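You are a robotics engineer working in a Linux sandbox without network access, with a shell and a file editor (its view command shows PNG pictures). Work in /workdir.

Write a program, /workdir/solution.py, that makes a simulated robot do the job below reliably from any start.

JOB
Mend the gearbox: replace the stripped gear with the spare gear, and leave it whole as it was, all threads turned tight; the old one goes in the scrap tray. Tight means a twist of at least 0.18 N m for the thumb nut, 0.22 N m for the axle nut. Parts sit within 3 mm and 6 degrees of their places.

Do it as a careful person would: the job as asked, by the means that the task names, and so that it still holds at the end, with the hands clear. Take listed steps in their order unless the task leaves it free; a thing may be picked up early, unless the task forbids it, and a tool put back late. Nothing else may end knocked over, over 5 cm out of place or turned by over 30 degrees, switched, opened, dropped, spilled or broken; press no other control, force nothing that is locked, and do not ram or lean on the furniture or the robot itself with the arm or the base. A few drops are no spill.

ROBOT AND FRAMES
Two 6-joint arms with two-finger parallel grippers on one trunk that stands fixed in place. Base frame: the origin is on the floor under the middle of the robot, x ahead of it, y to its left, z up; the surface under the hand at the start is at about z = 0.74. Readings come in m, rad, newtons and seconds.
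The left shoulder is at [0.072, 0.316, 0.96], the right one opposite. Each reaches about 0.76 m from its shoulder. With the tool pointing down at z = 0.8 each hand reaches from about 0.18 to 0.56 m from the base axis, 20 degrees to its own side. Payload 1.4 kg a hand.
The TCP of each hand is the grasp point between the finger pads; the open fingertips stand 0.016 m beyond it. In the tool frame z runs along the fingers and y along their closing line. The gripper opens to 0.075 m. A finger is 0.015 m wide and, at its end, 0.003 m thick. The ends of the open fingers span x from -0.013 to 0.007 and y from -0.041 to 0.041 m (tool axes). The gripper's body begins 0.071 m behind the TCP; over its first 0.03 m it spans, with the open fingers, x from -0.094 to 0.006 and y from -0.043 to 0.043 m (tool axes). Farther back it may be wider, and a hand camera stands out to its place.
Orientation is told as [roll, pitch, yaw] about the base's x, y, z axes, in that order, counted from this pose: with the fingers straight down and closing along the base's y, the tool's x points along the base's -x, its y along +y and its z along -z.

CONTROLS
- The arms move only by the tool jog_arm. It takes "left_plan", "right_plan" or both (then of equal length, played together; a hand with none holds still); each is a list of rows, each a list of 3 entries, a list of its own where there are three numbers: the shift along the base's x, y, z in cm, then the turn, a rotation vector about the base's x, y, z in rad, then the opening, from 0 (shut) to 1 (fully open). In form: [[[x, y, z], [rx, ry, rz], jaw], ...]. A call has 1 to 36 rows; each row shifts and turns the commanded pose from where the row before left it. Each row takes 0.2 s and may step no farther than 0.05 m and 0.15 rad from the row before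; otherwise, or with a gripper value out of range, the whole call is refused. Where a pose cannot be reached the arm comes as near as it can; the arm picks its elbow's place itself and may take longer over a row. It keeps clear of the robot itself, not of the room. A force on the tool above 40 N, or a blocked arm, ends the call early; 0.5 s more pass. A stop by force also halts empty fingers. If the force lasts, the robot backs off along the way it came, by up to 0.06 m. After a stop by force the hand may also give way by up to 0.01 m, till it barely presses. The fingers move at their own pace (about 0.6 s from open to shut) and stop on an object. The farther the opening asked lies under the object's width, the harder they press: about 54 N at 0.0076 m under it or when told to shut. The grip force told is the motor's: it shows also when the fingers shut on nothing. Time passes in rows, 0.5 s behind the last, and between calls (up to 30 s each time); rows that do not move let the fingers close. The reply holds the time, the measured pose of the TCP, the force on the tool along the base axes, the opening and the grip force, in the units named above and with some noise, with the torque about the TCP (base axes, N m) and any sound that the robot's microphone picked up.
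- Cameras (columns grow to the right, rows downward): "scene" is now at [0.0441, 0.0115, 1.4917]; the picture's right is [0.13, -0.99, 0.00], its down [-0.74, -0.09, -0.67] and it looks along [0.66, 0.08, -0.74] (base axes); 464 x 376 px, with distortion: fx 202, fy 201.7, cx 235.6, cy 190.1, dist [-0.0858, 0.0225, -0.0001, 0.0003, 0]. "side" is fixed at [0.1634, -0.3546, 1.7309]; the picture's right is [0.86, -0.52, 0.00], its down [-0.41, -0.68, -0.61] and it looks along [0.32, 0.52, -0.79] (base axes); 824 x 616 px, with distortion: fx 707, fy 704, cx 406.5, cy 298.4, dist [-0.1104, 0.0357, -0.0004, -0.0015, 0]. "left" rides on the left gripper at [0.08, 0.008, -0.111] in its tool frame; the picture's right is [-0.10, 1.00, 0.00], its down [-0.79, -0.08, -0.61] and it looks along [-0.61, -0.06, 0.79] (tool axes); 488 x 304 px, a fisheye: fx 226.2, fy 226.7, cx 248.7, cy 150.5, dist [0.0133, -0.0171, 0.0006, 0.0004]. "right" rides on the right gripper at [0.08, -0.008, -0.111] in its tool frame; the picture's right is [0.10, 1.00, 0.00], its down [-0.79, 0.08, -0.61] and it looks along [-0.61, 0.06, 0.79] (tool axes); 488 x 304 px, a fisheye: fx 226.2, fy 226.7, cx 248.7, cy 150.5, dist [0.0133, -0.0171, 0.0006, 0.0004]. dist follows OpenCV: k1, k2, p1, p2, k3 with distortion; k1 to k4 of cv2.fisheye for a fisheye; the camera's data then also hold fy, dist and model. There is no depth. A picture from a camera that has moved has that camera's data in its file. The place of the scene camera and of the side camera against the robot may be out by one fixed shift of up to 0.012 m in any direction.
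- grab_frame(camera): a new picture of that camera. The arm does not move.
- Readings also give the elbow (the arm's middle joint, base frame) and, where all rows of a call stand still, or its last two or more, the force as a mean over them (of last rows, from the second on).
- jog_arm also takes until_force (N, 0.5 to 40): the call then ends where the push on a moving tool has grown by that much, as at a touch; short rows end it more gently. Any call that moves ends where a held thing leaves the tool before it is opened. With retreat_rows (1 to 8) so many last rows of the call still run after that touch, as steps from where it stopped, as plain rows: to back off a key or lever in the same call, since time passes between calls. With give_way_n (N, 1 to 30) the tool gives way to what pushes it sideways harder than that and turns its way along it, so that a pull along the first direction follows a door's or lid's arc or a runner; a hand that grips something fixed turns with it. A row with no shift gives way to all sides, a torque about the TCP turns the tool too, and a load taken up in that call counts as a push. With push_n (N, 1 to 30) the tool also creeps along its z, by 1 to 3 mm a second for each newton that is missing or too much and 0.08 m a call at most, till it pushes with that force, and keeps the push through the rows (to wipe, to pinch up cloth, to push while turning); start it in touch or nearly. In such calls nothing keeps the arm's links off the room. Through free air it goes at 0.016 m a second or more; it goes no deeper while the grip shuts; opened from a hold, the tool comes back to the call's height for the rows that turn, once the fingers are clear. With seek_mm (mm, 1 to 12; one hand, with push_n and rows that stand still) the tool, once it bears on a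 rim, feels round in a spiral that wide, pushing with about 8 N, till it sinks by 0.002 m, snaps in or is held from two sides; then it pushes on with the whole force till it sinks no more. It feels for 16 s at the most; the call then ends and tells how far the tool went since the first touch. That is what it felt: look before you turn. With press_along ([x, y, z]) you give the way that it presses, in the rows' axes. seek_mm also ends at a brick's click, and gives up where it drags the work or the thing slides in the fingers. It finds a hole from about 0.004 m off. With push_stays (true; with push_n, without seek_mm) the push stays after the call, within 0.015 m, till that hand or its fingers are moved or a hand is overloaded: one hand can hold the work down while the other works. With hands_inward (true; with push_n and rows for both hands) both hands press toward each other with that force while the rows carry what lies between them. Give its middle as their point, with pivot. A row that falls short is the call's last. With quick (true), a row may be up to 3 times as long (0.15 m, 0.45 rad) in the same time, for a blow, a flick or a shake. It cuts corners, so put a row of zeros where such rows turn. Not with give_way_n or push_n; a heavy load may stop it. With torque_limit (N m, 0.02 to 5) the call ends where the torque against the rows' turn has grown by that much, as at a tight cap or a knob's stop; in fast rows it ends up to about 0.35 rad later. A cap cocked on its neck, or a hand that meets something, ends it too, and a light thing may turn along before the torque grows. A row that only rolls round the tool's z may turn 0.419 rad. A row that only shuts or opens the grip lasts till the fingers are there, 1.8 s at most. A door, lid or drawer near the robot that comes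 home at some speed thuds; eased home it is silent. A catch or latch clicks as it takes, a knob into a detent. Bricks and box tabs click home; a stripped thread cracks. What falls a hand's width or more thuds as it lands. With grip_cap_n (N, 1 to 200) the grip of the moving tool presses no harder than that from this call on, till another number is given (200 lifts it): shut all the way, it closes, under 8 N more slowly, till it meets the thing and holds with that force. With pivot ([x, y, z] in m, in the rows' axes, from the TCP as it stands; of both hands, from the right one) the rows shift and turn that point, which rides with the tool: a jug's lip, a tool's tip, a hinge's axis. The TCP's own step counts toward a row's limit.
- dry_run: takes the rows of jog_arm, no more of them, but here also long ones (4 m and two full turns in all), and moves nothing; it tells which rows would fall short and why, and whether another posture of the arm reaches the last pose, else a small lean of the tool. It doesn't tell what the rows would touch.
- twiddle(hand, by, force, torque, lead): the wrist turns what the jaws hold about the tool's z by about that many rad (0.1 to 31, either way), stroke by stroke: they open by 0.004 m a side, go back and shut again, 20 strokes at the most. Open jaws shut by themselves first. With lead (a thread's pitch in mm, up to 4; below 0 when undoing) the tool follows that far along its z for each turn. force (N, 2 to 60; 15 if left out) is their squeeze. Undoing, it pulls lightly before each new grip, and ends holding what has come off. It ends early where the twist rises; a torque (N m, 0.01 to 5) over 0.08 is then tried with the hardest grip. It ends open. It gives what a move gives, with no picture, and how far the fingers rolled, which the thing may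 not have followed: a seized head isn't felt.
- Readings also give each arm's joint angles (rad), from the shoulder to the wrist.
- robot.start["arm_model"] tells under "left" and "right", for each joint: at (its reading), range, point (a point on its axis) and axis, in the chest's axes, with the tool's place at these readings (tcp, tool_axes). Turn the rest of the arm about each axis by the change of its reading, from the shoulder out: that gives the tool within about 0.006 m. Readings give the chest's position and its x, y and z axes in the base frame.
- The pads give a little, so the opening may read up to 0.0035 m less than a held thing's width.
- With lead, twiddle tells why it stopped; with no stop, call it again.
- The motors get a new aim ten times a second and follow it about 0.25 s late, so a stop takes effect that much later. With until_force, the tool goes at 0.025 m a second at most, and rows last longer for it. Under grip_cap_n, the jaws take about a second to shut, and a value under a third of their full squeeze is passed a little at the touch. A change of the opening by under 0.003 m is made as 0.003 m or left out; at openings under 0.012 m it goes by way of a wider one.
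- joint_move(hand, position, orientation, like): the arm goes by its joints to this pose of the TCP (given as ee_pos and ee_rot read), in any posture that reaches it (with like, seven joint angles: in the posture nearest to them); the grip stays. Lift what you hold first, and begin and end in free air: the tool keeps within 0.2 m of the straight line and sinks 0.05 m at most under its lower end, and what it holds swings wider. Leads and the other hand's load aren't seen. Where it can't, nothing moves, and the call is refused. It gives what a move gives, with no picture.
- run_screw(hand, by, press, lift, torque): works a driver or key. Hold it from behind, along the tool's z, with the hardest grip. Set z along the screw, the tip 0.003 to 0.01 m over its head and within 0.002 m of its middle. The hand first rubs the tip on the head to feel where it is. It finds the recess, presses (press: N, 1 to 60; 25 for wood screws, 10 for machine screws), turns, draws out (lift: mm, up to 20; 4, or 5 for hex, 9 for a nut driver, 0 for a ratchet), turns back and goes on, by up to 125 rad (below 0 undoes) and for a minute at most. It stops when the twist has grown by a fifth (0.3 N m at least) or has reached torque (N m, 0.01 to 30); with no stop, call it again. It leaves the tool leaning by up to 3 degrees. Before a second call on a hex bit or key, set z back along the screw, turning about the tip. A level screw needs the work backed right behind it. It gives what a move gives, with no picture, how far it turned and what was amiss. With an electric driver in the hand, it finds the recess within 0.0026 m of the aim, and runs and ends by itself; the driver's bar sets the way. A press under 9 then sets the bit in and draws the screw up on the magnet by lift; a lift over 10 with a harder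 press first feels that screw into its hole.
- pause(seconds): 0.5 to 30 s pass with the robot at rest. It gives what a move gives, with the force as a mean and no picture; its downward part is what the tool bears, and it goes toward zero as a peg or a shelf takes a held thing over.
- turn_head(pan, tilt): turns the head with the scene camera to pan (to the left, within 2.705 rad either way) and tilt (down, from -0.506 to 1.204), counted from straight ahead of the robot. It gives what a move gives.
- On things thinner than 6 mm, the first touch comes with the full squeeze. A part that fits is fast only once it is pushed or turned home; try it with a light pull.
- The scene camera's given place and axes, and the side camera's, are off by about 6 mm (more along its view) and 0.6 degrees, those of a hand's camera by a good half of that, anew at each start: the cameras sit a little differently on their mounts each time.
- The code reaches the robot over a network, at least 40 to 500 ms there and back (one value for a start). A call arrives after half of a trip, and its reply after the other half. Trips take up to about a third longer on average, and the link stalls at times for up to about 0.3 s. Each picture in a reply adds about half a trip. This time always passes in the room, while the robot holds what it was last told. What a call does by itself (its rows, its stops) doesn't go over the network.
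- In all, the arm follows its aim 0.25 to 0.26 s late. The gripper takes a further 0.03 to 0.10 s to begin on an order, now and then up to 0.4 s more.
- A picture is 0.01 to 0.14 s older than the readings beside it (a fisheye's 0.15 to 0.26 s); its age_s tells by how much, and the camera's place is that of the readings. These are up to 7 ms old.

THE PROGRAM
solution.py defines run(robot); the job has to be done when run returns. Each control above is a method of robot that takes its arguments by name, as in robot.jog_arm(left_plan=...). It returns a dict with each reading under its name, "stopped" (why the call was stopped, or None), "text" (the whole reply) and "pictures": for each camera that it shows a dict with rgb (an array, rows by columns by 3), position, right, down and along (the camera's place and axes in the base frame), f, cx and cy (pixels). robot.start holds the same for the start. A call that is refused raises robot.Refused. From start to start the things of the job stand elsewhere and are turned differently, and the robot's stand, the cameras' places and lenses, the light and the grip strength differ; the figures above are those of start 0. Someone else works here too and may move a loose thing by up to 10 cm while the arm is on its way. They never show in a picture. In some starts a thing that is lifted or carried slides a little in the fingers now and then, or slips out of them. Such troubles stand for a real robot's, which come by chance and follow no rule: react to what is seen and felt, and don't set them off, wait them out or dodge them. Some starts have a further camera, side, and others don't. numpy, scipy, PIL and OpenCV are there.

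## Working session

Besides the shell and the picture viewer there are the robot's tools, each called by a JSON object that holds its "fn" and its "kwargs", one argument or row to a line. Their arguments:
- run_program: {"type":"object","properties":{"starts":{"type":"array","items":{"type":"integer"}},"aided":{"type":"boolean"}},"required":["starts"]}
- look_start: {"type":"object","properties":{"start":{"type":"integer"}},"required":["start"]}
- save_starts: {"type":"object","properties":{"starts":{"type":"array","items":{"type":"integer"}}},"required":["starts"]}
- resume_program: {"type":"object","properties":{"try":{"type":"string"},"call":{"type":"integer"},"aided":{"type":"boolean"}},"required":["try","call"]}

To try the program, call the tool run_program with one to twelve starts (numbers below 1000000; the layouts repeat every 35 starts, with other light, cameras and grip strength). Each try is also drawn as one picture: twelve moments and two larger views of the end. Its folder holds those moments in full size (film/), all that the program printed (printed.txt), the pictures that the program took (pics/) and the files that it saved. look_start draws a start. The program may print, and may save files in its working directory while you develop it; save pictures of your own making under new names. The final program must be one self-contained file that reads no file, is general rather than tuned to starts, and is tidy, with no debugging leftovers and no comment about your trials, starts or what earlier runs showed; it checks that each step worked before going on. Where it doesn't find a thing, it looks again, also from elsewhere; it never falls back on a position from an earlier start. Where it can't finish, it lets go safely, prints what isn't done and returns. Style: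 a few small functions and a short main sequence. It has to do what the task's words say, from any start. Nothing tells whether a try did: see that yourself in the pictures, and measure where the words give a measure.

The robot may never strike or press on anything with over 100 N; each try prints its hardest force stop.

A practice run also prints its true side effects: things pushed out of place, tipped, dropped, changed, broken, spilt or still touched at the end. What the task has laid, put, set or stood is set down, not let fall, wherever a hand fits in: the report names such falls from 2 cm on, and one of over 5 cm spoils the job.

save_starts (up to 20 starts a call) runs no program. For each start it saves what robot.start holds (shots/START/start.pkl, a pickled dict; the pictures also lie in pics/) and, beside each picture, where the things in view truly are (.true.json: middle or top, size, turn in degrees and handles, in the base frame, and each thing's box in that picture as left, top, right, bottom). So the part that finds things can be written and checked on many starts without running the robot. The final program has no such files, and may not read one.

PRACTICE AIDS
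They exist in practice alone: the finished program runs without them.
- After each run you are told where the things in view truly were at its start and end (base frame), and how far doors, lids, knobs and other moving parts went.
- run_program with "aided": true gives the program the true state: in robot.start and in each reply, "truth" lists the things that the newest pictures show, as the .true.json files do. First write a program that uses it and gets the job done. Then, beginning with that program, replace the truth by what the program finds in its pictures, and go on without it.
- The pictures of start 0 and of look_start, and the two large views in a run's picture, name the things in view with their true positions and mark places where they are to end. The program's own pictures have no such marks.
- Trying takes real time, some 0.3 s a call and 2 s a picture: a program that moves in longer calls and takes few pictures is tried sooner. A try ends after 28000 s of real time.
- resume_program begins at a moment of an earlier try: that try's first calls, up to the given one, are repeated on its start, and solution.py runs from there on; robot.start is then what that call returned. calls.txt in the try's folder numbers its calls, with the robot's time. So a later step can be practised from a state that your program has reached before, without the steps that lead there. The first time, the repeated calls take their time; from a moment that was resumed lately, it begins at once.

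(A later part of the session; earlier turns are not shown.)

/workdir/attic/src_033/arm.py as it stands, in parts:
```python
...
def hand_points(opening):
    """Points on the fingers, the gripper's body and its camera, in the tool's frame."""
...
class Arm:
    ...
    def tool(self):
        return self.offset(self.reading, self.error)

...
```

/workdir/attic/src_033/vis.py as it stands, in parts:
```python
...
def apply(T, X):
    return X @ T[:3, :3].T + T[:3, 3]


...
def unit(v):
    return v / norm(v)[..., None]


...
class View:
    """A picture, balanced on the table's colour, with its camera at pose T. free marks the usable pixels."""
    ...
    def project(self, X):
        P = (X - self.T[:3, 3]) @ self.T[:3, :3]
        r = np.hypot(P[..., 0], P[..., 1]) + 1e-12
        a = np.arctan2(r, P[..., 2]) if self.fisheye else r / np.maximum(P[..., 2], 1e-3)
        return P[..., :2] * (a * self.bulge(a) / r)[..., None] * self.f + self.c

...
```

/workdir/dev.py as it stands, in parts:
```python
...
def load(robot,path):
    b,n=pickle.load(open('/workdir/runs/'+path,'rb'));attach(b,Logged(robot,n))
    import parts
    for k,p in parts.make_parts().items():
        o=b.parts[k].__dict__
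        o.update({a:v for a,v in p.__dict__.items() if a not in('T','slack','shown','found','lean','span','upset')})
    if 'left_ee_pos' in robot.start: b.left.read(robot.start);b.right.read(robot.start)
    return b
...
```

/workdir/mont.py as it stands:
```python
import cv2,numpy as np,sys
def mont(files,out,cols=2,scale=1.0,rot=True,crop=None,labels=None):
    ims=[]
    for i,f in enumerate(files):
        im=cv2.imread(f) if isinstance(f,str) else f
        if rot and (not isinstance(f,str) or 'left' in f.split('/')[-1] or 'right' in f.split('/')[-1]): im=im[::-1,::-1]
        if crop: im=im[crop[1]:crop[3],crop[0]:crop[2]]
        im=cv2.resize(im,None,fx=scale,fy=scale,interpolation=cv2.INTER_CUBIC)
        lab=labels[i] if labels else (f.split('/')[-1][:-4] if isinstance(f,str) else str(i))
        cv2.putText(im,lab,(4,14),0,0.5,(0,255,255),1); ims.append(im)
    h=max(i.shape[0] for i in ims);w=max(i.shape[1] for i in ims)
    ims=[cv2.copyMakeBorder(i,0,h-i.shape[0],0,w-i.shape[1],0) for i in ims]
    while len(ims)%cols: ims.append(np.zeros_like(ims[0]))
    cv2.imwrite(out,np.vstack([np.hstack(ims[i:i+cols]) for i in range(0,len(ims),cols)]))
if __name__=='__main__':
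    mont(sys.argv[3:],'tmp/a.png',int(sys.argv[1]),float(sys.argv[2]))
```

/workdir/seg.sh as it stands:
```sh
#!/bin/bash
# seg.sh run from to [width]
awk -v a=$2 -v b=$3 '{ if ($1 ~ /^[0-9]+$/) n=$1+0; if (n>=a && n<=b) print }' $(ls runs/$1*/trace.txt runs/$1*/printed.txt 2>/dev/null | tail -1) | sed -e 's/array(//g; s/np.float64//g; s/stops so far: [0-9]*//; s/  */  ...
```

View /workdir/runs/033_start117/film.png

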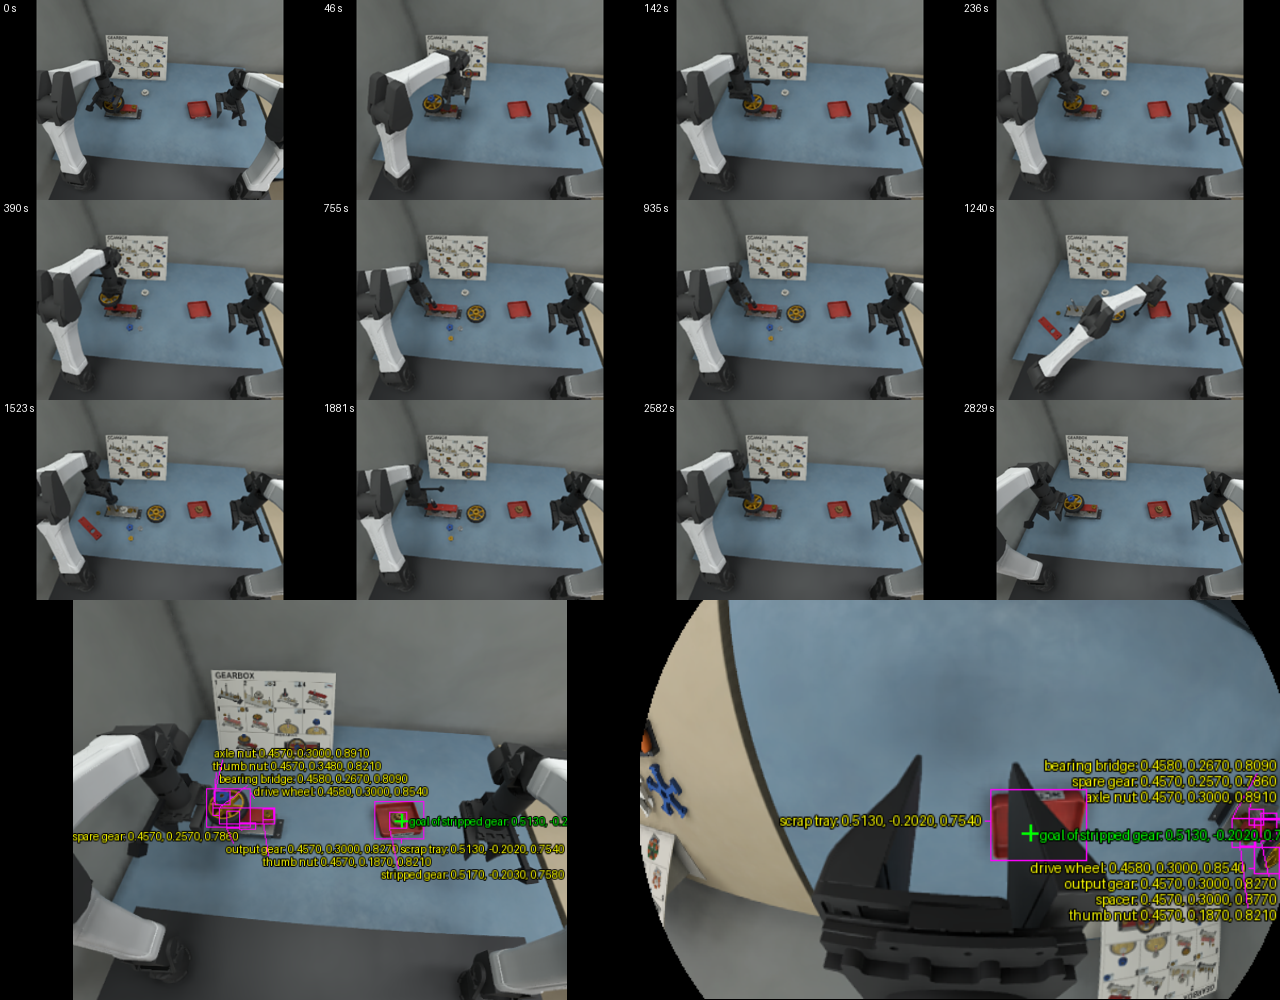

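```bash
cd /workdir; ./seg.sh 033_start111 88 125 260
```

```text
90 t246 fit l err [-2. -4.8 1.3 26.8 -3. 51. ] box 0.64 
92 stroke yaw 110 rise -0.3 h 7.7 nut [-1. -5. 18.3] F [-1.2 0.4 3.4] Mz -0.05 w 37.3 [(899.0, -7.0)]
93 pull True rise 14.7 [0. 0.5 -1.5]
>> lift_off
94 t259 move l off [-2.3 -2.5 23. -20.1 -5.2 -2352.7] miss [1. 0.1 -0.4] F [-1.5 0.4 -1.8] w 37.3 
>> park
<< free_spot [280. 259.6 740.1] up [0. 1. 100.] yaw 87 
97 t261 move l off [-0.8 -3. 29.4 6. -9.7 -2353.6] miss [1.2 -0.6 -1.1] F [2.2 0.5 -1.6] w 37.3 
98 t267 move l at [282.5 259.1 782.3] miss [2.4 -0.5 2.2] F [1.9 -0.5 -1.4] w 37.3 
100 t268 fit l err [-2. -4.8 1.3 26.8 -3. 51. ] box None axle nut 95/0.40 hand [1.5 -0.1 19. ] [-171.9 5.2] at [282.3 259.6 782.1] [([284., 261., 792.]), -127.0, 1)]
 hold axle nut 82/0.82 [1.6 -0.4 19. ] [-199. 16.8] at [282.2 259.3 782.1] 87 [([284., 261., 792.]), -127.0, 1)]
<< is_bare True 
102 t272 move l at [277.5 258.9 749.1] miss [-2.1 -0.7 13.1] F [-0.2 0. -0.9] w 37.3 
Trouble: the left arm was stopped: out of reach.
>> free_hands
>> park
<< free_spot [280.2 259.5 740.2] up [-1. 2. 100.] yaw 116 
105 t274 move l at [282.5 258.6 763.4] miss [4.7 -0.1 3. ] F [0.5 -0.6 -2. ] w 37.3 
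106 t277 move l at [283.1 259.8 782.3] miss [2.6 0.2 2.1] F [2.6 -0.1 -1.5] w 37.3 
108 t278 fit l err [0.5 -3. 4.2 16.7 -4.6 62.3] box 0.66 axle nut 82/0.82 hand [1.6 -0.4 19. ] [-199. 16.8] at [286. 258.3 785.3] [([285., 260., 793.]), -99.0, 3)]
 hold axle nut 82/0.83 [1.6 -0.5 19. ] [-203.4 27.5] at [286. 258.1 785.3] 117 [([285., 260., 793.]), -99.0, 3)]
<< is_bare True 
110 t282 move l at [279.3 258.8 754.7] miss [-0.8 -0.5 18.5] F [-1.1 0.4 0.1] w 37.3 
Trouble: the left arm was stopped: out of reach.
>> free_hands
>> park
<< free_spot [279.7 259.5 740.4] up [2. 2. 100.] yaw 59 
113 t284 move l at [285.1 258.8 762.9] miss [5.5 -0. 2.4] F [-0.3 0.3 -3.2] w 37.3 
114 t288 move l at [279.5 259.6 779. ] miss [0. 0. -1.3] F [-1.2 0.4 0. ] w 37.3 
116 t289 fit l err [3.1 -2.9 5.1 18.2 14.8 69.4] box 0.66 axle nut 82/0.83 hand [1.6 -0.5 19. ] [-203.4 27.5] at [278.4 260.7 780.4] [([278., 263., 787.]), -156.0, 1)]
 hold axle nut 82/0.71 [1.6 -0.6 19. ] [-200.7 27.6] at [278.5 260.6 780.4] 60 [([278., 263., 787.]), -156.0, 1)]
<< is_bare True 
117 t293 move l at [272.5 259.4 742.6] miss [-6.6 -0.2 6.2] F [-1.2 0.6 21.3] w 37.3 
119 t295 grip 55 w 55.3 at [272.7 260. 743.2] 
120 t297 move l tcp [-182.2 11.4 52.3] yaw -39 miss [2.8 -0.3 2.2] F [0.6 -0.5 -3. ] w 55.3 
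<< set_down True 
>> put_aside axle nut
>> fetch axle nut
>> stray_poses axle nut
>> inspect axle nut
123 t300 move l tcp [-179.7 10.6 77.4] yaw -39 miss [2.5 -0.8 2.3] F [-0.1 0.4 -0.3] w 75.0 
124 t302 move l tcp [-186.8 15. 78.2] yaw -51 miss [2.5 -1. 3.1] F [1.9 -0.8 -1.3] w 75.0 
```

```bash
cd /workdir; ./seg.sh 033_start115 396 425 230; echo; ./seg.sh 033_start103 922 950 230
```

```text
396 t1005 move l tcp [-138.2 -208. 62.2] yaw -31 miss [0.3 0.1 0.8] F [-0.3 1.2 -1.4] w 45.2 
<< set_down True 
>> fetch stripped gear
>> upright_poses stripped gear
398 t1008 move l tcp [-138.1 -207.6 105.5] yaw -31 miss [0. 0.4 0.5] F [-1.1 -1.1 -2.1] w 48.2 
399 t1010 move l tcp [-141.8 -205.4 109. ] yaw -31 miss [2.3 -0. 4. ] F [2.9 -1.4 0.1] w 48.2 
400 t1013 move l tcp [-148.4 -204.1 60.5] yaw -32 miss [-4.3 1.3 -4.5] F [-1.2 0.2 1.9] w 48.2 
402 t1014 fit l err [2.9 1.5 0.2 -8. 19.1 37. ] box 0.55 
402 t1014 fit l err [2.9 1.9 0.6 -9.7 19.9 36.4] box 0.55 stripped gear 92/0.61 ([320.3, 140.2]), -67) [([317., 143., 754.]), -67.0, 0)]
402 t1014 fit l err [3.2 2. 0.9 -10.3 20.9 36.7] box 0.55 stripped gear 93/0.61 ([320.7, 140. ]), -67) [([317., 143., 754.]), -67.0, 0)]
<< sight True 
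<< hover_over left [316.1 142.7 769.9] yaw -31 lean 42 w 27 True 
403 t1017 move l tcp [-142.5 -206.2 27.4] yaw -31 miss [-1.5 0.6 -2.5] F [0.4 0.5 1.5] w 48.2 
404 t1019 move l tcp [-139.7 -206.6 32.9] yaw -30 miss [1.3 0.1 2.9] F [0.4 -0.7 -2.2] w 48.2 
405 t1020 move l tcp [-143.1 -205.8 27.2] yaw -31 miss [-2.1 1. -2.8] F [0.4 0. 1.4] w 48.2 
406 t1021 grip 0 w 43.7 tcp [-143. -205.9 27.1] yaw -31 
407 t1023 grip 48 w 47.9 tcp [-143.4 -205.1 26.5] yaw -31 
Trouble: the fingers missed the stripped gear.
>> free_hands
>> scrap stripped gear
>> withdraw
>> free_hands
412 t1028 move l tcp [-142. -204.7 108.1] yaw -31 miss [1.3 0.5 3.1] F [-0.8 -0.8 -1.8] w 47.9 
413 t1033 move l tcp [-158. -33. 207.] yaw 0 miss [-1. 0.5 -3. ] F [-1.9 -1.5 -1.5] w 47.9 
<< is_in_tray False [320.7 140. 740. ] up [0. -0. 100.] yaw -67 [([320., 143., 754.]), -71.0, 0)]
>> upright_poses tray
>> fetch stripped gear
>> stray_poses stripped gear
>> inspect stripped gear
418 t1038 move l tcp [-147.2 -210. 102.7] yaw 8 miss [-2.1 1.1 -2.3] F [-3. 2. 0.6] w 74.9 
419 t1040 move l tcp [-146. -210.9 78.8] yaw 9 miss [-0.9 0.2 -2. ] F [0.3 -0.5 1.1] w 74.9 
421 t1041 fit l err [4.9 1.4 -0.1 19.4 16.8 40.3] box 0.65 
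422 t1043 move l tcp [-139.4 -208. 107.4] yaw 9 miss [1.7 -0.2 2.4] F [-0.9 -0.4 -1.7] w 74.9 
423 t1047 move l tcp [-137.3 -202.6 107.4] yaw -72 miss [1.7 -1.2 2.4] F [2.8 -0.9 -1.9] w 74.9 
424 t1049 move l tcp [-138.9 -201.4 79.4] yaw -72 miss [0.2 -0. -1.4] F [0.3 -1.1 0.8] w 74.9 

922 t2156 move l off [0.2 -0.8 -1.1 0.9 -1.5 499.6] miss [0.2 -0.8 2.9] F [0.5 0.8 6.1] w 28.2 
924 t2158 grip 46 w 46.2 off [-0. -0.5 -0.3 2. -1.6 499.6] 
925 t2160 move l tcp [-0.6 -1.4 176.5] yaw 90 miss [-0.6 -0.1 -1.4] F [0.2 0. -1.5] w 46.2 
926 t2160 fit l err [2.1 -2.8 -0.6 21.8 13.7 41.3] box 0.77 
<< height_on_pin -0.0008052255556579846 
checkpoint put_on spacer 926
 real time 08:06:52 ('spacer', [457.4, 298.8, 873.3]), [([457., 300., 877.]), -62.0, 0)])
>> put_on axle nut
>> fetch axle nut
>> upright_poses axle nut
927 t2167 move l tcp [-96.1 -114.5 107.6] yaw -39 miss [1.2 0.9 2.6] F [3.9 -0.2 -0.2] w 58.2 
928 t2170 move l tcp [-97.4 -114.7 53.2] yaw -38 miss [-0.1 0.7 -0.7] F [0.4 0.2 1.5] w 58.2 
930 t2170 fit l err [4.7 0.3 0.9 15.6 22.2 41.5] box 0.52 
930 t2170 fit l err [5.5 0.8 1.1 13.7 25.8 41. ] box 0.53 
930 t2170 fit l err [5.1 0.5 1. 14.8 24.1 41.6] box 0.52 
930 t2170 fit l err [5.6 0.9 1.2 13.2 26.7 41. ] box 0.52 axle nut 94/0.74 ([361.1, 182.1]), 15) [([360., 184., 749.]), 159.0, 0)]
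930 t2170 fit l err [5.5 0.8 1.2 13.4 26.1 40.9] box 0.52 axle nut 94/0.74 ([361.1, 182.1]), 15) [([360., 184., 749.]), 159.0, 0)]
<< sight True cpu 1.2
<< hover_over left [360.1 183. 758.9] yaw -39 lean 10 w 36 True cpu 1.3
931 t2175 move l tcp [-96.4 -112.7 26.6] yaw -39 miss [0.9 3.1 7.7] F [-4.6 1.7 10.1] w 57.9 
932 t2177 move l tcp [-96.2 -113. 26.2] yaw -39 miss [1.1 2.8 7.3] F [-7.5 1.5 15.7] w 57.9 
933 t2179 move l tcp [-96.2 -113. 26.2] yaw -39 miss [1.1 2.8 7.3] F [-7. 2.6 13.7] w 57.9 
934 t2181 move l tcp [-95.7 -111.8 46.5] yaw -39 miss [0.6 1.2 0.3] F [0.1 -0.7 -3. ] w 58.2 
Trouble: something is in the way of the fingers.
>> free_hands
>> put_on axle nut
>> fetch axle nut
>> stray_poses axle nut
>> inspect axle nut
937 t2185 move l tcp [-96.6 -111. 105.9] yaw -39 miss [-0.6 0.3 0.9] F [-0.1 -0.6 -2. ] w 75.0 
938 t2188 move l tcp [-103.1 -120. 107.5] yaw 19 miss [0.5 -0.8 2.5] F [2.9 -1. -1.8] w 75.0 
939 t2191 move l tcp [-102.4 -119.5 75.3] yaw 19 miss [1.2 -0.3 0.2] F [0. -0.6 1.6] w 75.0 
941 t2191 fit l err [5.9 1.2 1.8 11.2 24.2 30.4] box 0.68 
942 t2194 move l tcp [-102.4 -120.9 106.1] yaw 18 miss [-0.6 -0.6 1.2] F [0.6 0.4 -1.2] w 75.0 
943 t2198 move l tcp [-98.6 -110. 106.9] yaw -61 miss [1.2 -0.5 1.9] F [2.3 -1.3 -0.3] w 75.0 
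944 t2200 move l tcp [-98.9 -109.4 74.6] yaw -61 miss [0.9 0.1 -0.5] F [1.1 0.8 1.6] w 75.0 
946 t2201 fit l err [2.9 -0.5 0.9 19.6 17.5 36. ] box 0.62 
<< inspect True cpu 5.6 [360.5 182.6 740. ] up [0. 0. 100.] yaw 15 [([360., 184., 749.]), 159.0, 0)]
947 t2208 move l tcp [-100.2 -107.6 105.5] yaw -61 miss [0.1 0.8 0.5] F [-0.3 -0.8 -1.7] w 57.9 
948 t2214 move l tcp [-97.6 -116.9 106. ] yaw 33 miss [0.5 0. 1. ] F [2.5 -1.3 -1. ] w 57.9 
949 t2216 move l tcp [-98.2 -117.7 52.5] yaw 33 miss [-0.1 -0.8 -1.4] F [-0.4 -1.1 1.6] w 57.9 
```

```bash
cd /workdir; cat > tmp/reply.py <<'E'
"""reply.py run n... prints the replies' texts"""
import sys,pickle,glob
log,_=pickle.load(open(glob.glob(f'/workdir/runs/{sys.argv[1]}*/log.pkl')[0],'rb'))
for e in map(pickle.loads,log):
    if str(e[0]) in sys.argv[2:]: print('---',e[0],e[1],len(e[2].get('left_plan',e[2].get('right_plan',[]))));print('\n'.join(l[:600] for l in e[3]['text'].split('\n') if not l.startswith(('chest','head')) and (not l.startswith('right') or 'right_plan' in e[2])))
E
python3 tmp/reply.py 033_start111 102 110 | cut -c1-700; python3 tmp/reply.py 033_start103 928 931 932 933 | grep -E "^---|torque|force|joint angles"; python3 ov.py 033_start103 2 2 930,941,946,951
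```

```text
--- 102 joint_move 0
time_s: 271.8
left_ee_pos: [0.2772, 0.2595, 0.7669]
left_ee_rot: [-0.023, -0.178, -0.234]
left_wrist_force: [-0.2, 0.0, -0.9]
left_torque: [-0.02, 0.02, 0.0]
left_width: 0.0373
left_gripper_force: 58.8
left_joint angles: [0.171, 0.218, 0.0, 2.552, 0.195, 1.536, -0.063]
left_elbow: [0.1361, 0.2869, 1.2181]
--- 110 joint_move 0
time_s: 281.6
left_ee_pos: [0.2755, 0.2592, 0.7696]
left_ee_rot: [-0.014, -0.185, 0.264]
left_wrist_force: [-1.1, 0.4, 0.1]
left_torque: [-0.03, -0.01, -0.01]
left_width: 0.0373
left_gripper_force: 58.3
left_joint angles: [0.155, 0.192, 0.0, 2.569, 0.208, 1.634, 0.412]
left_elbow: [0.1301, 0.289, 1.2191]
--- 928 jog_arm 10
left_wrist_force: [0.4, 0.2, 1.5]
left_mean force: [0.22, 0.18, 1.77]
left_torque: [0.03, 0.04, 0.0]
left_gripper_force: 0.0
left_joint angles: [0.375, 0.422, 0.0, 2.091, 0.452, 1.492, -0.328]
--- 931 jog_arm 13
left_wrist_force: [-4.6, 1.7, 10.1]
left_mean force: [-5.13, 1.3, 10.79]
left_torque: [-0.16, -1.15, 0.12]
left_gripper_force: 0.0
left_joint angles: [0.389, 0.49, 0.0, 2.135, 0.33, 1.52, -0.333]
--- 932 jog_arm 6
left_wrist_force: [-7.5, 1.5, 15.7]
left_mean force: [-6.48, 2.05, 15.14]
left_torque: [-0.19, -1.84, 0.11]
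left_gripper_force: 0.0
left_joint angles: [0.389, 0.49, 0.0, 2.138, 0.325, 1.518, -0.332]
--- 933 jog_arm 5
left_wrist_force: [-7.0, 2.6, 13.7]
left_mean force: [-6.67, 1.7, 14.26]
left_torque: [-0.2, -1.66, 0.17]
left_gripper_force: 0.0
left_joint angles: [0.389, 0.489, 0.0, 2.138, 0.323, 1.518, -0.333]
```

View /workdir/tmp/a.png

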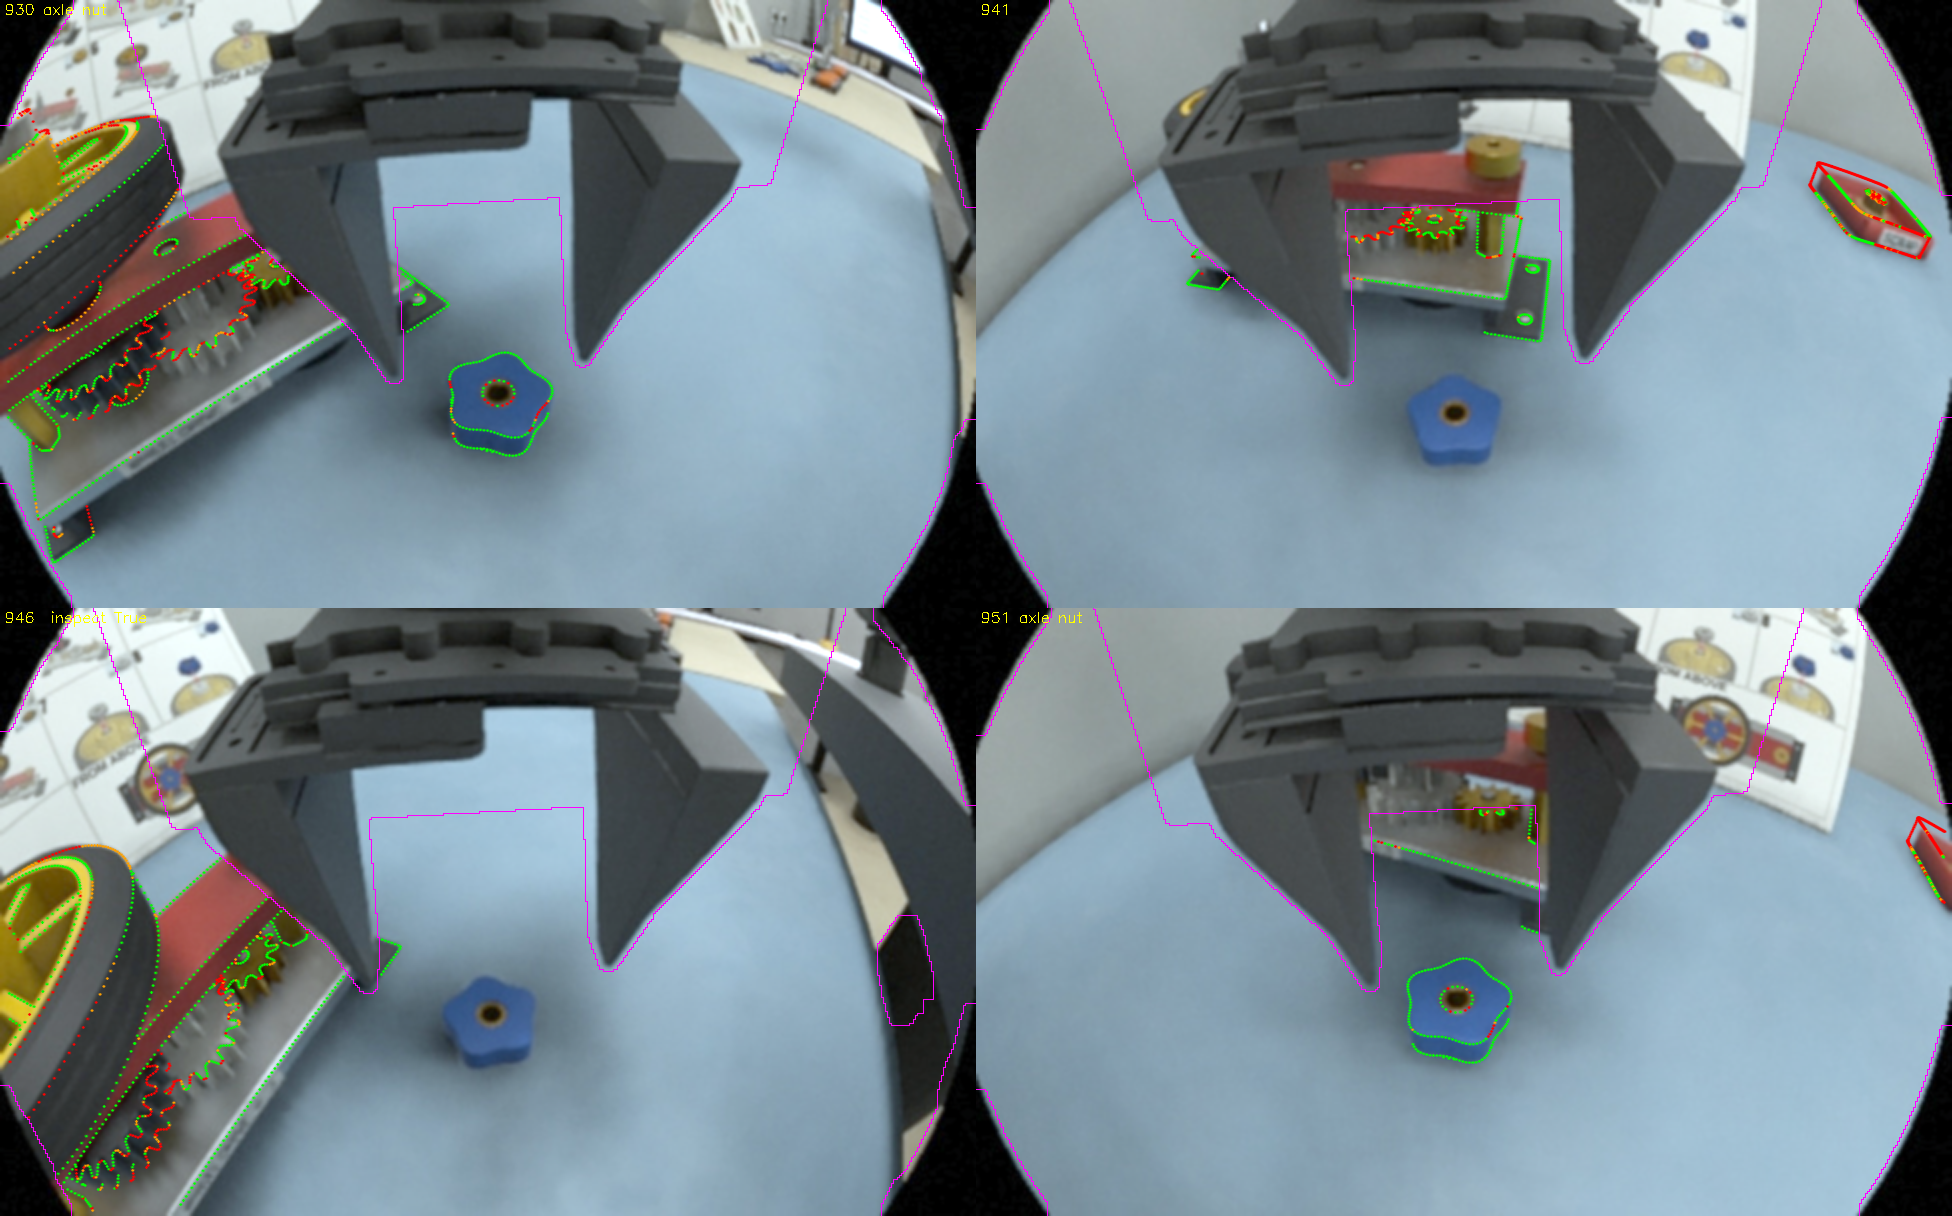

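```bash
cd /workdir; cat > tmp/handshape.py <<'E'
import sys,pickle,glob;sys.path.insert(0,'/workdir/src');sys.path.insert(0,'/workdir')
from job import *
import mont
ims=[]
for s in range(35):
    st=pickle.load(open(f'/workdir/shots/{s}/start.pkl','rb'))
    if 'side' not in st['pictures']: continue
    class R: start=st
    v=View(st['pictures']['side'])
    for side in('left','right'):
        a=Arm(R,side);c=v.project(apply(a.tool,np.array([-.04,0,-.05])))
        ray=unit(a.tool[:3,3]-v.T[:3,3])@a.tool[:3,:3]
        if np.all(c>70) and np.all(c<v.size-70):
            c=c.astype(int);im=st['pictures']['side']['rgb'][c[1]-70:c[1]+70,c[0]-70:c[0]+70,::-1]
            im=cv2.resize((255*(im/255)**.55).astype(np.uint8),None,fx=3.2,fy=3.2,interpolation=cv2.INTER_CUBIC)
            for p in (v.project(apply(a.tool,hand_points(OPEN)[:210]))-c+70)*3.2: cv2.circle(im,tuple(p.astype(int)),1,(0,255,0),-1)
            ims.append((abs(ray[1]),im,s,side,ray.round(2)))
ims.sort(key=lambda x:-x[0]);print([i[2:] for i in ims[:8]])
mont.mont([i[1] for i in ims[:8]],'tmp/a.png',4,1)
E
python3 tmp/handshape.py
```

```text
[(18, 'left', array([0.07, 0.88, 0.48])), (27, 'left', array([0.26, 0.85, 0.46])), (14, 'left', array([0.25, 0.82, 0.51])), (22, 'left', array([0.32, 0.82, 0.48])), (29, 'left', array([0.22, 0.82, 0.53])), (28, 'left', array([0.34, 0.81, 0.47])), (15, 'left', array([0.31, 0.81, 0.49])), (33, 'left', array([0.31, 0.81, 0.49]))]
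```

View /workdir/tmp/a.png

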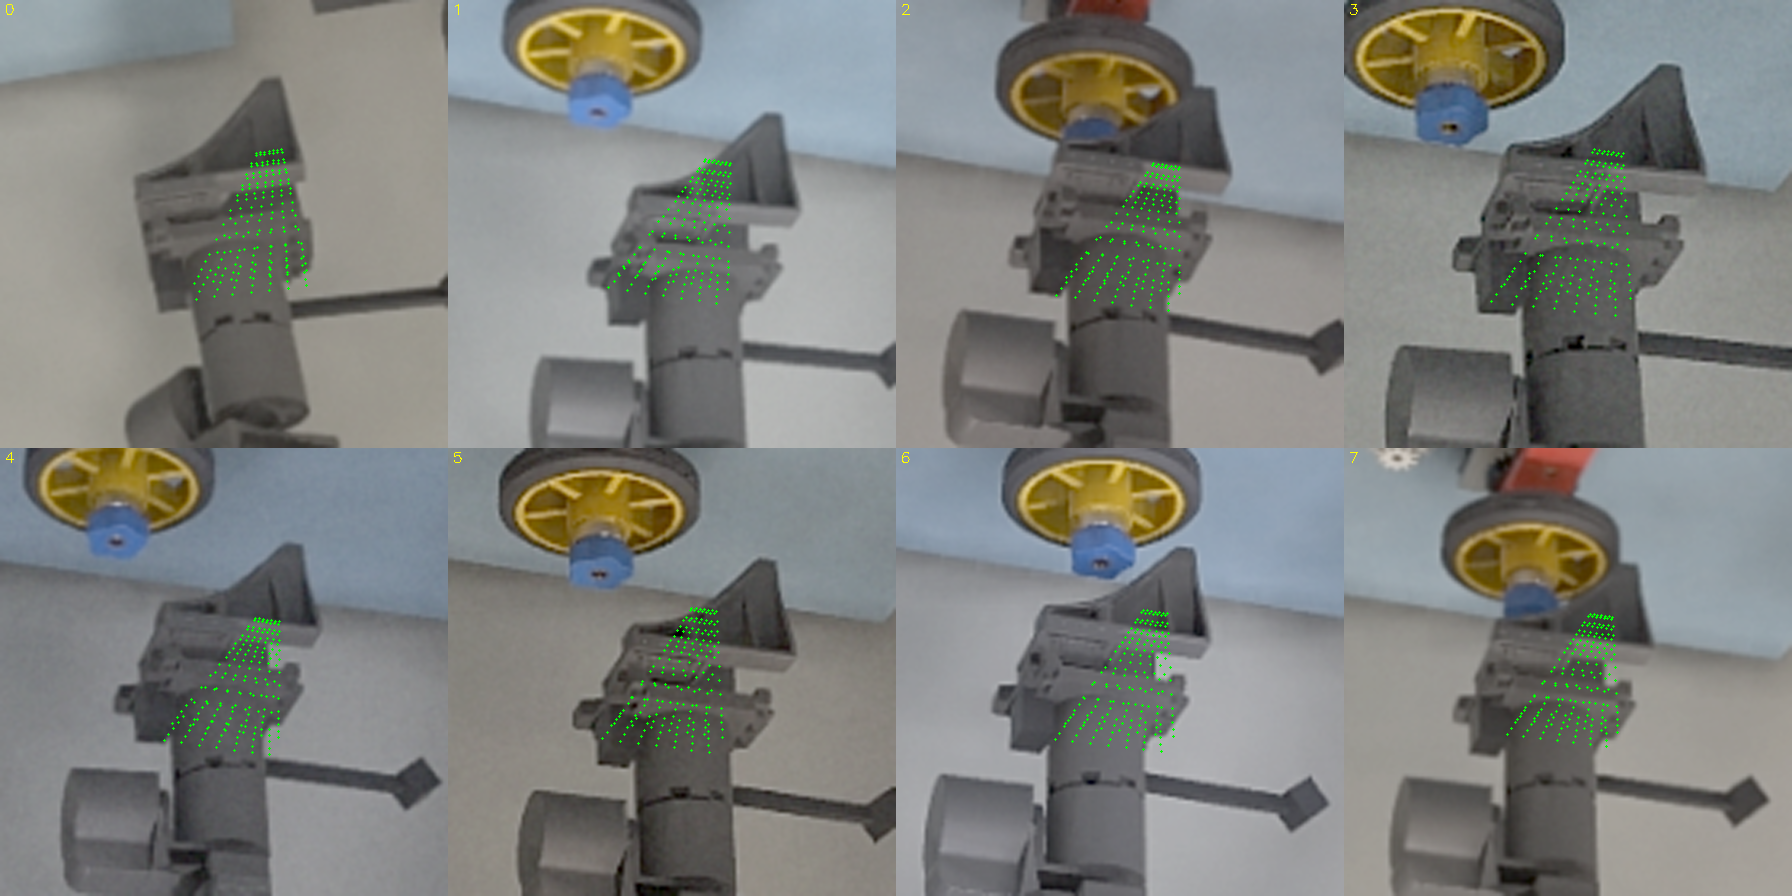

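```bash
cd /workdir; python3 tmp/reply.py 033_start111 101 109 117| cut -c1-900; python3 - <<'E'
import pickle,numpy as np
st=pickle.load(open('/workdir/shots/6/start.pkl','rb'));print(np.array(st['arm_model']['left']['range']));print(np.array(st['arm_model']['left']['point']))
E
cat > tmp/oor.py <<'E'
import sys,pickle,glob,re
for d in sorted(glob.glob('/workdir/runs/0[23]*/log.pkl')):
    log,_=pickle.load(open(d,'rb'))
    for e in log:
        e=pickle.loads(e) if isinstance(e,bytes) else e
        t=e[3].get('text','')
        if e[1]=='jog_arm' and 'out of reach' in t:
            s='left' if 'left_plan' in e[2] else 'right'
            print(d[14:27],e[0],s,e[3][s+'_ee_pos'],e[3][s+'_ee_rot'],e[3][s+'_joint angles'],[l[:200] for l in t.split('\n') if 'out of reach' in l])
E
python3 tmp/oor.py | cut -c1-400 | head -50
```

```text
--- 101 jog_arm 15
time_s: 270.9
left_ee_pos: [0.2768, 0.2597, 0.7669]
left_ee_rot: [-0.021, -0.174, -0.236]
left_wrist_force: [0.1, 0.1, 2.1]
left_torque: [-0.02, 0.09, 0.08]
left_width: 0.0373
left_gripper_force: 58.5
left_joint angles: [0.171, 0.218, 0.0, 2.55, 0.199, 1.538, -0.063]
left_elbow: [0.1361, 0.2869, 1.2181]
left hand out of reach, approached as far as the arm can: row 9 (row 9: the arm would meet the robot's body; short by 0.004 m and 0.0 rad)
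left joints allow a turn about the tool's z of: [2.094, 0.0]
--- 109 jog_arm 16
time_s: 280.8
left_ee_pos: [0.2752, 0.2592, 0.7694]
left_ee_rot: [-0.012, -0.183, 0.262]
left_wrist_force: [-0.4, 0.5, 1.6]
left_torque: [-0.05, 0.04, 0.02]
left_width: 0.0373
left_gripper_force: 59.0
left_joint angles: [0.155, 0.192, 0.0, 2.569, 0.208, 1.634, 0.412]
left_elbow: [0.1301, 0.289, 1.2191]
left hand out of reach, approached as far as the arm can: row 9 (row 9: the arm would meet the robot's body; short by 0.005 m and 0.0 rad)
left joints allow a turn about the tool's z of: [0.0, -1.745]
--- 117 jog_arm 15
time_s: 292.6
left_ee_pos: [0.2715, 0.2613, 0.7563]
left_ee_rot: [-0.023, -0.197, -0.749]
left_wrist_force: [-1.2, 0.6, 21.3]
left_mean force: [-2.09, 0.85, 21.02]
left_torque: [0.15, 0.27, 0.03]
left_width: 0.0373
left_gripper_force: 58.4
left_joint angles: [0.192, 0.241, 0.0, 2.594, 0.15, 1.447, -0.55]
left_elbow: [0.1419, 0.2839, 1.2161]
left joints allow a turn about the tool's z of: [1.571, -0.175]
[[-2.58309  3.01942]
 [-1.53589  2.05949]
 [ 0.       0.     ]
 [ 0.03491  3.05433]
 [-1.53589  1.53589]
 [ 0.03491  3.10669]
 [-2.05949  2.05949]]
[[ 0.06    0.3    -0.0409]
 [ 0.08    0.3     0.    ]
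 [ 0.08    0.3     0.    ]
 [ 0.1957  0.3004  0.2373]
 [ 0.4382  0.3012  0.1679]
 [ 0.4799  0.3013  0.0951]
 [ 0.4414  0.3006  0.0587]]
026_start60/l 359 left [0.2993, 0.458, 0.8101] [0.044, -0.59, 0.604] [-0.548, 0.014, 0.0, 2.648, -0.106, 1.646, 0.047] ["left hand out of reach, approached as far as the arm can: row 5 (row 5: the arm would meet the robot's body; short by 0.01 m and 0.122 rad)"]
026_start60/l 370 left [0.2963, 0.4453, 0.8115] [0.021, -0.574, 0.527] [-0.541, -0.023, 0.0, 2.667, -0.077, 1.585, -0.012] ["left hand out of reach, approached as far as the arm can: row 16 (row 16: the arm would meet the robot's body; short by 0.003 m and 0.017 rad)"]
026_start60/l 381 left [0.2961, 0.4449, 0.8121] [0.028, -0.574, 0.529] [-0.534, -0.024, 0.0, 2.667, -0.073, 1.595, -0.003] ["left hand out of reach, approached as far as the arm can: row 16 (row 16: the arm would meet the robot's body; short by 0.003 m and 0.017 rad)"]
026_start60/l 395 left [0.2937, 0.4457, 0.8077] [0.047, -0.567, 0.494] [-0.538, -0.009, 0.0, 2.674, -0.091, 1.593, -0.037] ["left hand out of reach, approached as far as the arm can: row 2 (row 2: the arm would meet the robot's body; short by 0.006 m and 0.07 rad)"]
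028_start96/l 451 right [0.4578, 0.0269, 0.8029] [0.001, -0.902, 0.623] [0.703, 0.653, 0.0, 1.97, -0.382, 1.632, 0.051] ['right hand out of reach, approached as far as the arm can: row 1 (row 1: the arm would meet the other arm; short by 0.004 m and 0.0 rad)']
028_start96/l 455 right [0.4577, 0.0268, 0.8027] [0.002, -0.9, 0.623] [0.703, 0.653, 0.0, 1.97, -0.38, 1.632, 0.051] ['right hand out of reach, approached as far as the arm can: row 1 (row 1: the arm would meet the other arm; short by 0.012 m and 0.017 rad)']
028_start96/l 459 right [0.4577, 0.0271, 0.8074] [0.002, -0.902, 0.623] [0.705, 0.641, 0.0, 1.969, -0.37, 1.632, 0.051] ['right hand out of reach, approached as far as the arm can: row 2 (row 2: the arm would meet the other arm; short by 0.006 m and 0.0 rad)']
028_start96/l 463 right [0.4569, 0.0263, 0.8066] [0.002, -0.898, 0.623] [0.703, 0.641, 0.0, 1.969, -0.365, 1.632, 0.051] ['right hand out of reach, approached as far as the arm can: row 1 (row 1: the arm would meet the other arm; short by 0.011 m and 0.017 rad)']
028_start96/l 467 right [0.4569, 0.026, 0.8064] [0.0, -0.895, 0.625] [0.703, 0.641, 0.0, 1.969, -0.363, 1.632, 0.049] ['right hand out of reach, approached as far as the arm can: row 1 (row 1: the arm would meet the other arm; short by 0.02 m and 0.017 rad)']
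028_start96/l 473 right [0.4569, 0.0259, 0.8063] [0.0, -0.895, 0.625] [0.703, 0.641, 0.0, 1.969, -0.363, 1.632, 0.049] ['right hand out of reach, approached as far as the arm can: row 1 (row 1: the arm would meet the other arm; short by 0.023 m and 0.035 rad)']
028_start96/l 477 right [0.4572, 0.0259, 0.8062] [0.0, -0.895, 0.623] [0.703, 0.641, 0.0, 1.969, -0.363, 1.632, 0.049] ['right hand out of reach, approached as far as the arm can: row 1 (row 1: the arm would meet the other arm; short by 0.025 m and 0.035 rad)']
028_start96/l 481 right [0.4572, 0.0259, 0.8062] [0.0, -0.895, 0.623] [0.703, 0.641, 0.0, 1.969, -0.363, 1.632, 0.049] ['right hand out of reach, approached as far as the arm can: row 1 (row 1: the arm would meet the other arm; short by 0.024 m and 0.035 rad)']
028_start96/l 485 right [0.4572, 0.0258, 0.8062] [0.0, -0.895, 0.623] [0.703, 0.641, 0.0, 1.969, -0.363, 1.632, 0.049] ['right hand out of reach, approached as far as the arm can: row 1 (row 1: the arm would meet the other arm; short by 0.024 m and 0.035 rad)']
030_start43/l 264 left [0.2553, 0.3037, 0.845] [-0.016, -0.277, 0.157] [-0.03, -0.253, 0.0, 2.594, 0.524, 1.59, 0.122] ["left hand out of reach, approached as far as the arm can: row 12 (row 12: the arm would meet the robot's body; short by 0.012 m and 0.035 rad)"]
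033_start111/ 101 left [0.2768, 0.2597, 0.7669] [-0.021, -0.174, -0.236] [0.171, 0.218, 0.0, 2.55, 0.199, 1.538, -0.063] ["left hand out of reach, approached as far as the arm can: row 9 (row 9: the arm would meet the robot's body; short by 0.004 m and 0.0 rad)"]
033_start111/ 109 left [0.2752, 0.2592, 0.7694] [-0.012, -0.183, 0.262] [0.155, 0.192, 0.0, 2.569, 0.208, 1.634, 0.412] ["left hand out of reach, approached as far as the arm can: row 9 (row 9: the arm would meet the robot's body; short by 0.005 m and 0.0 rad)"]
```

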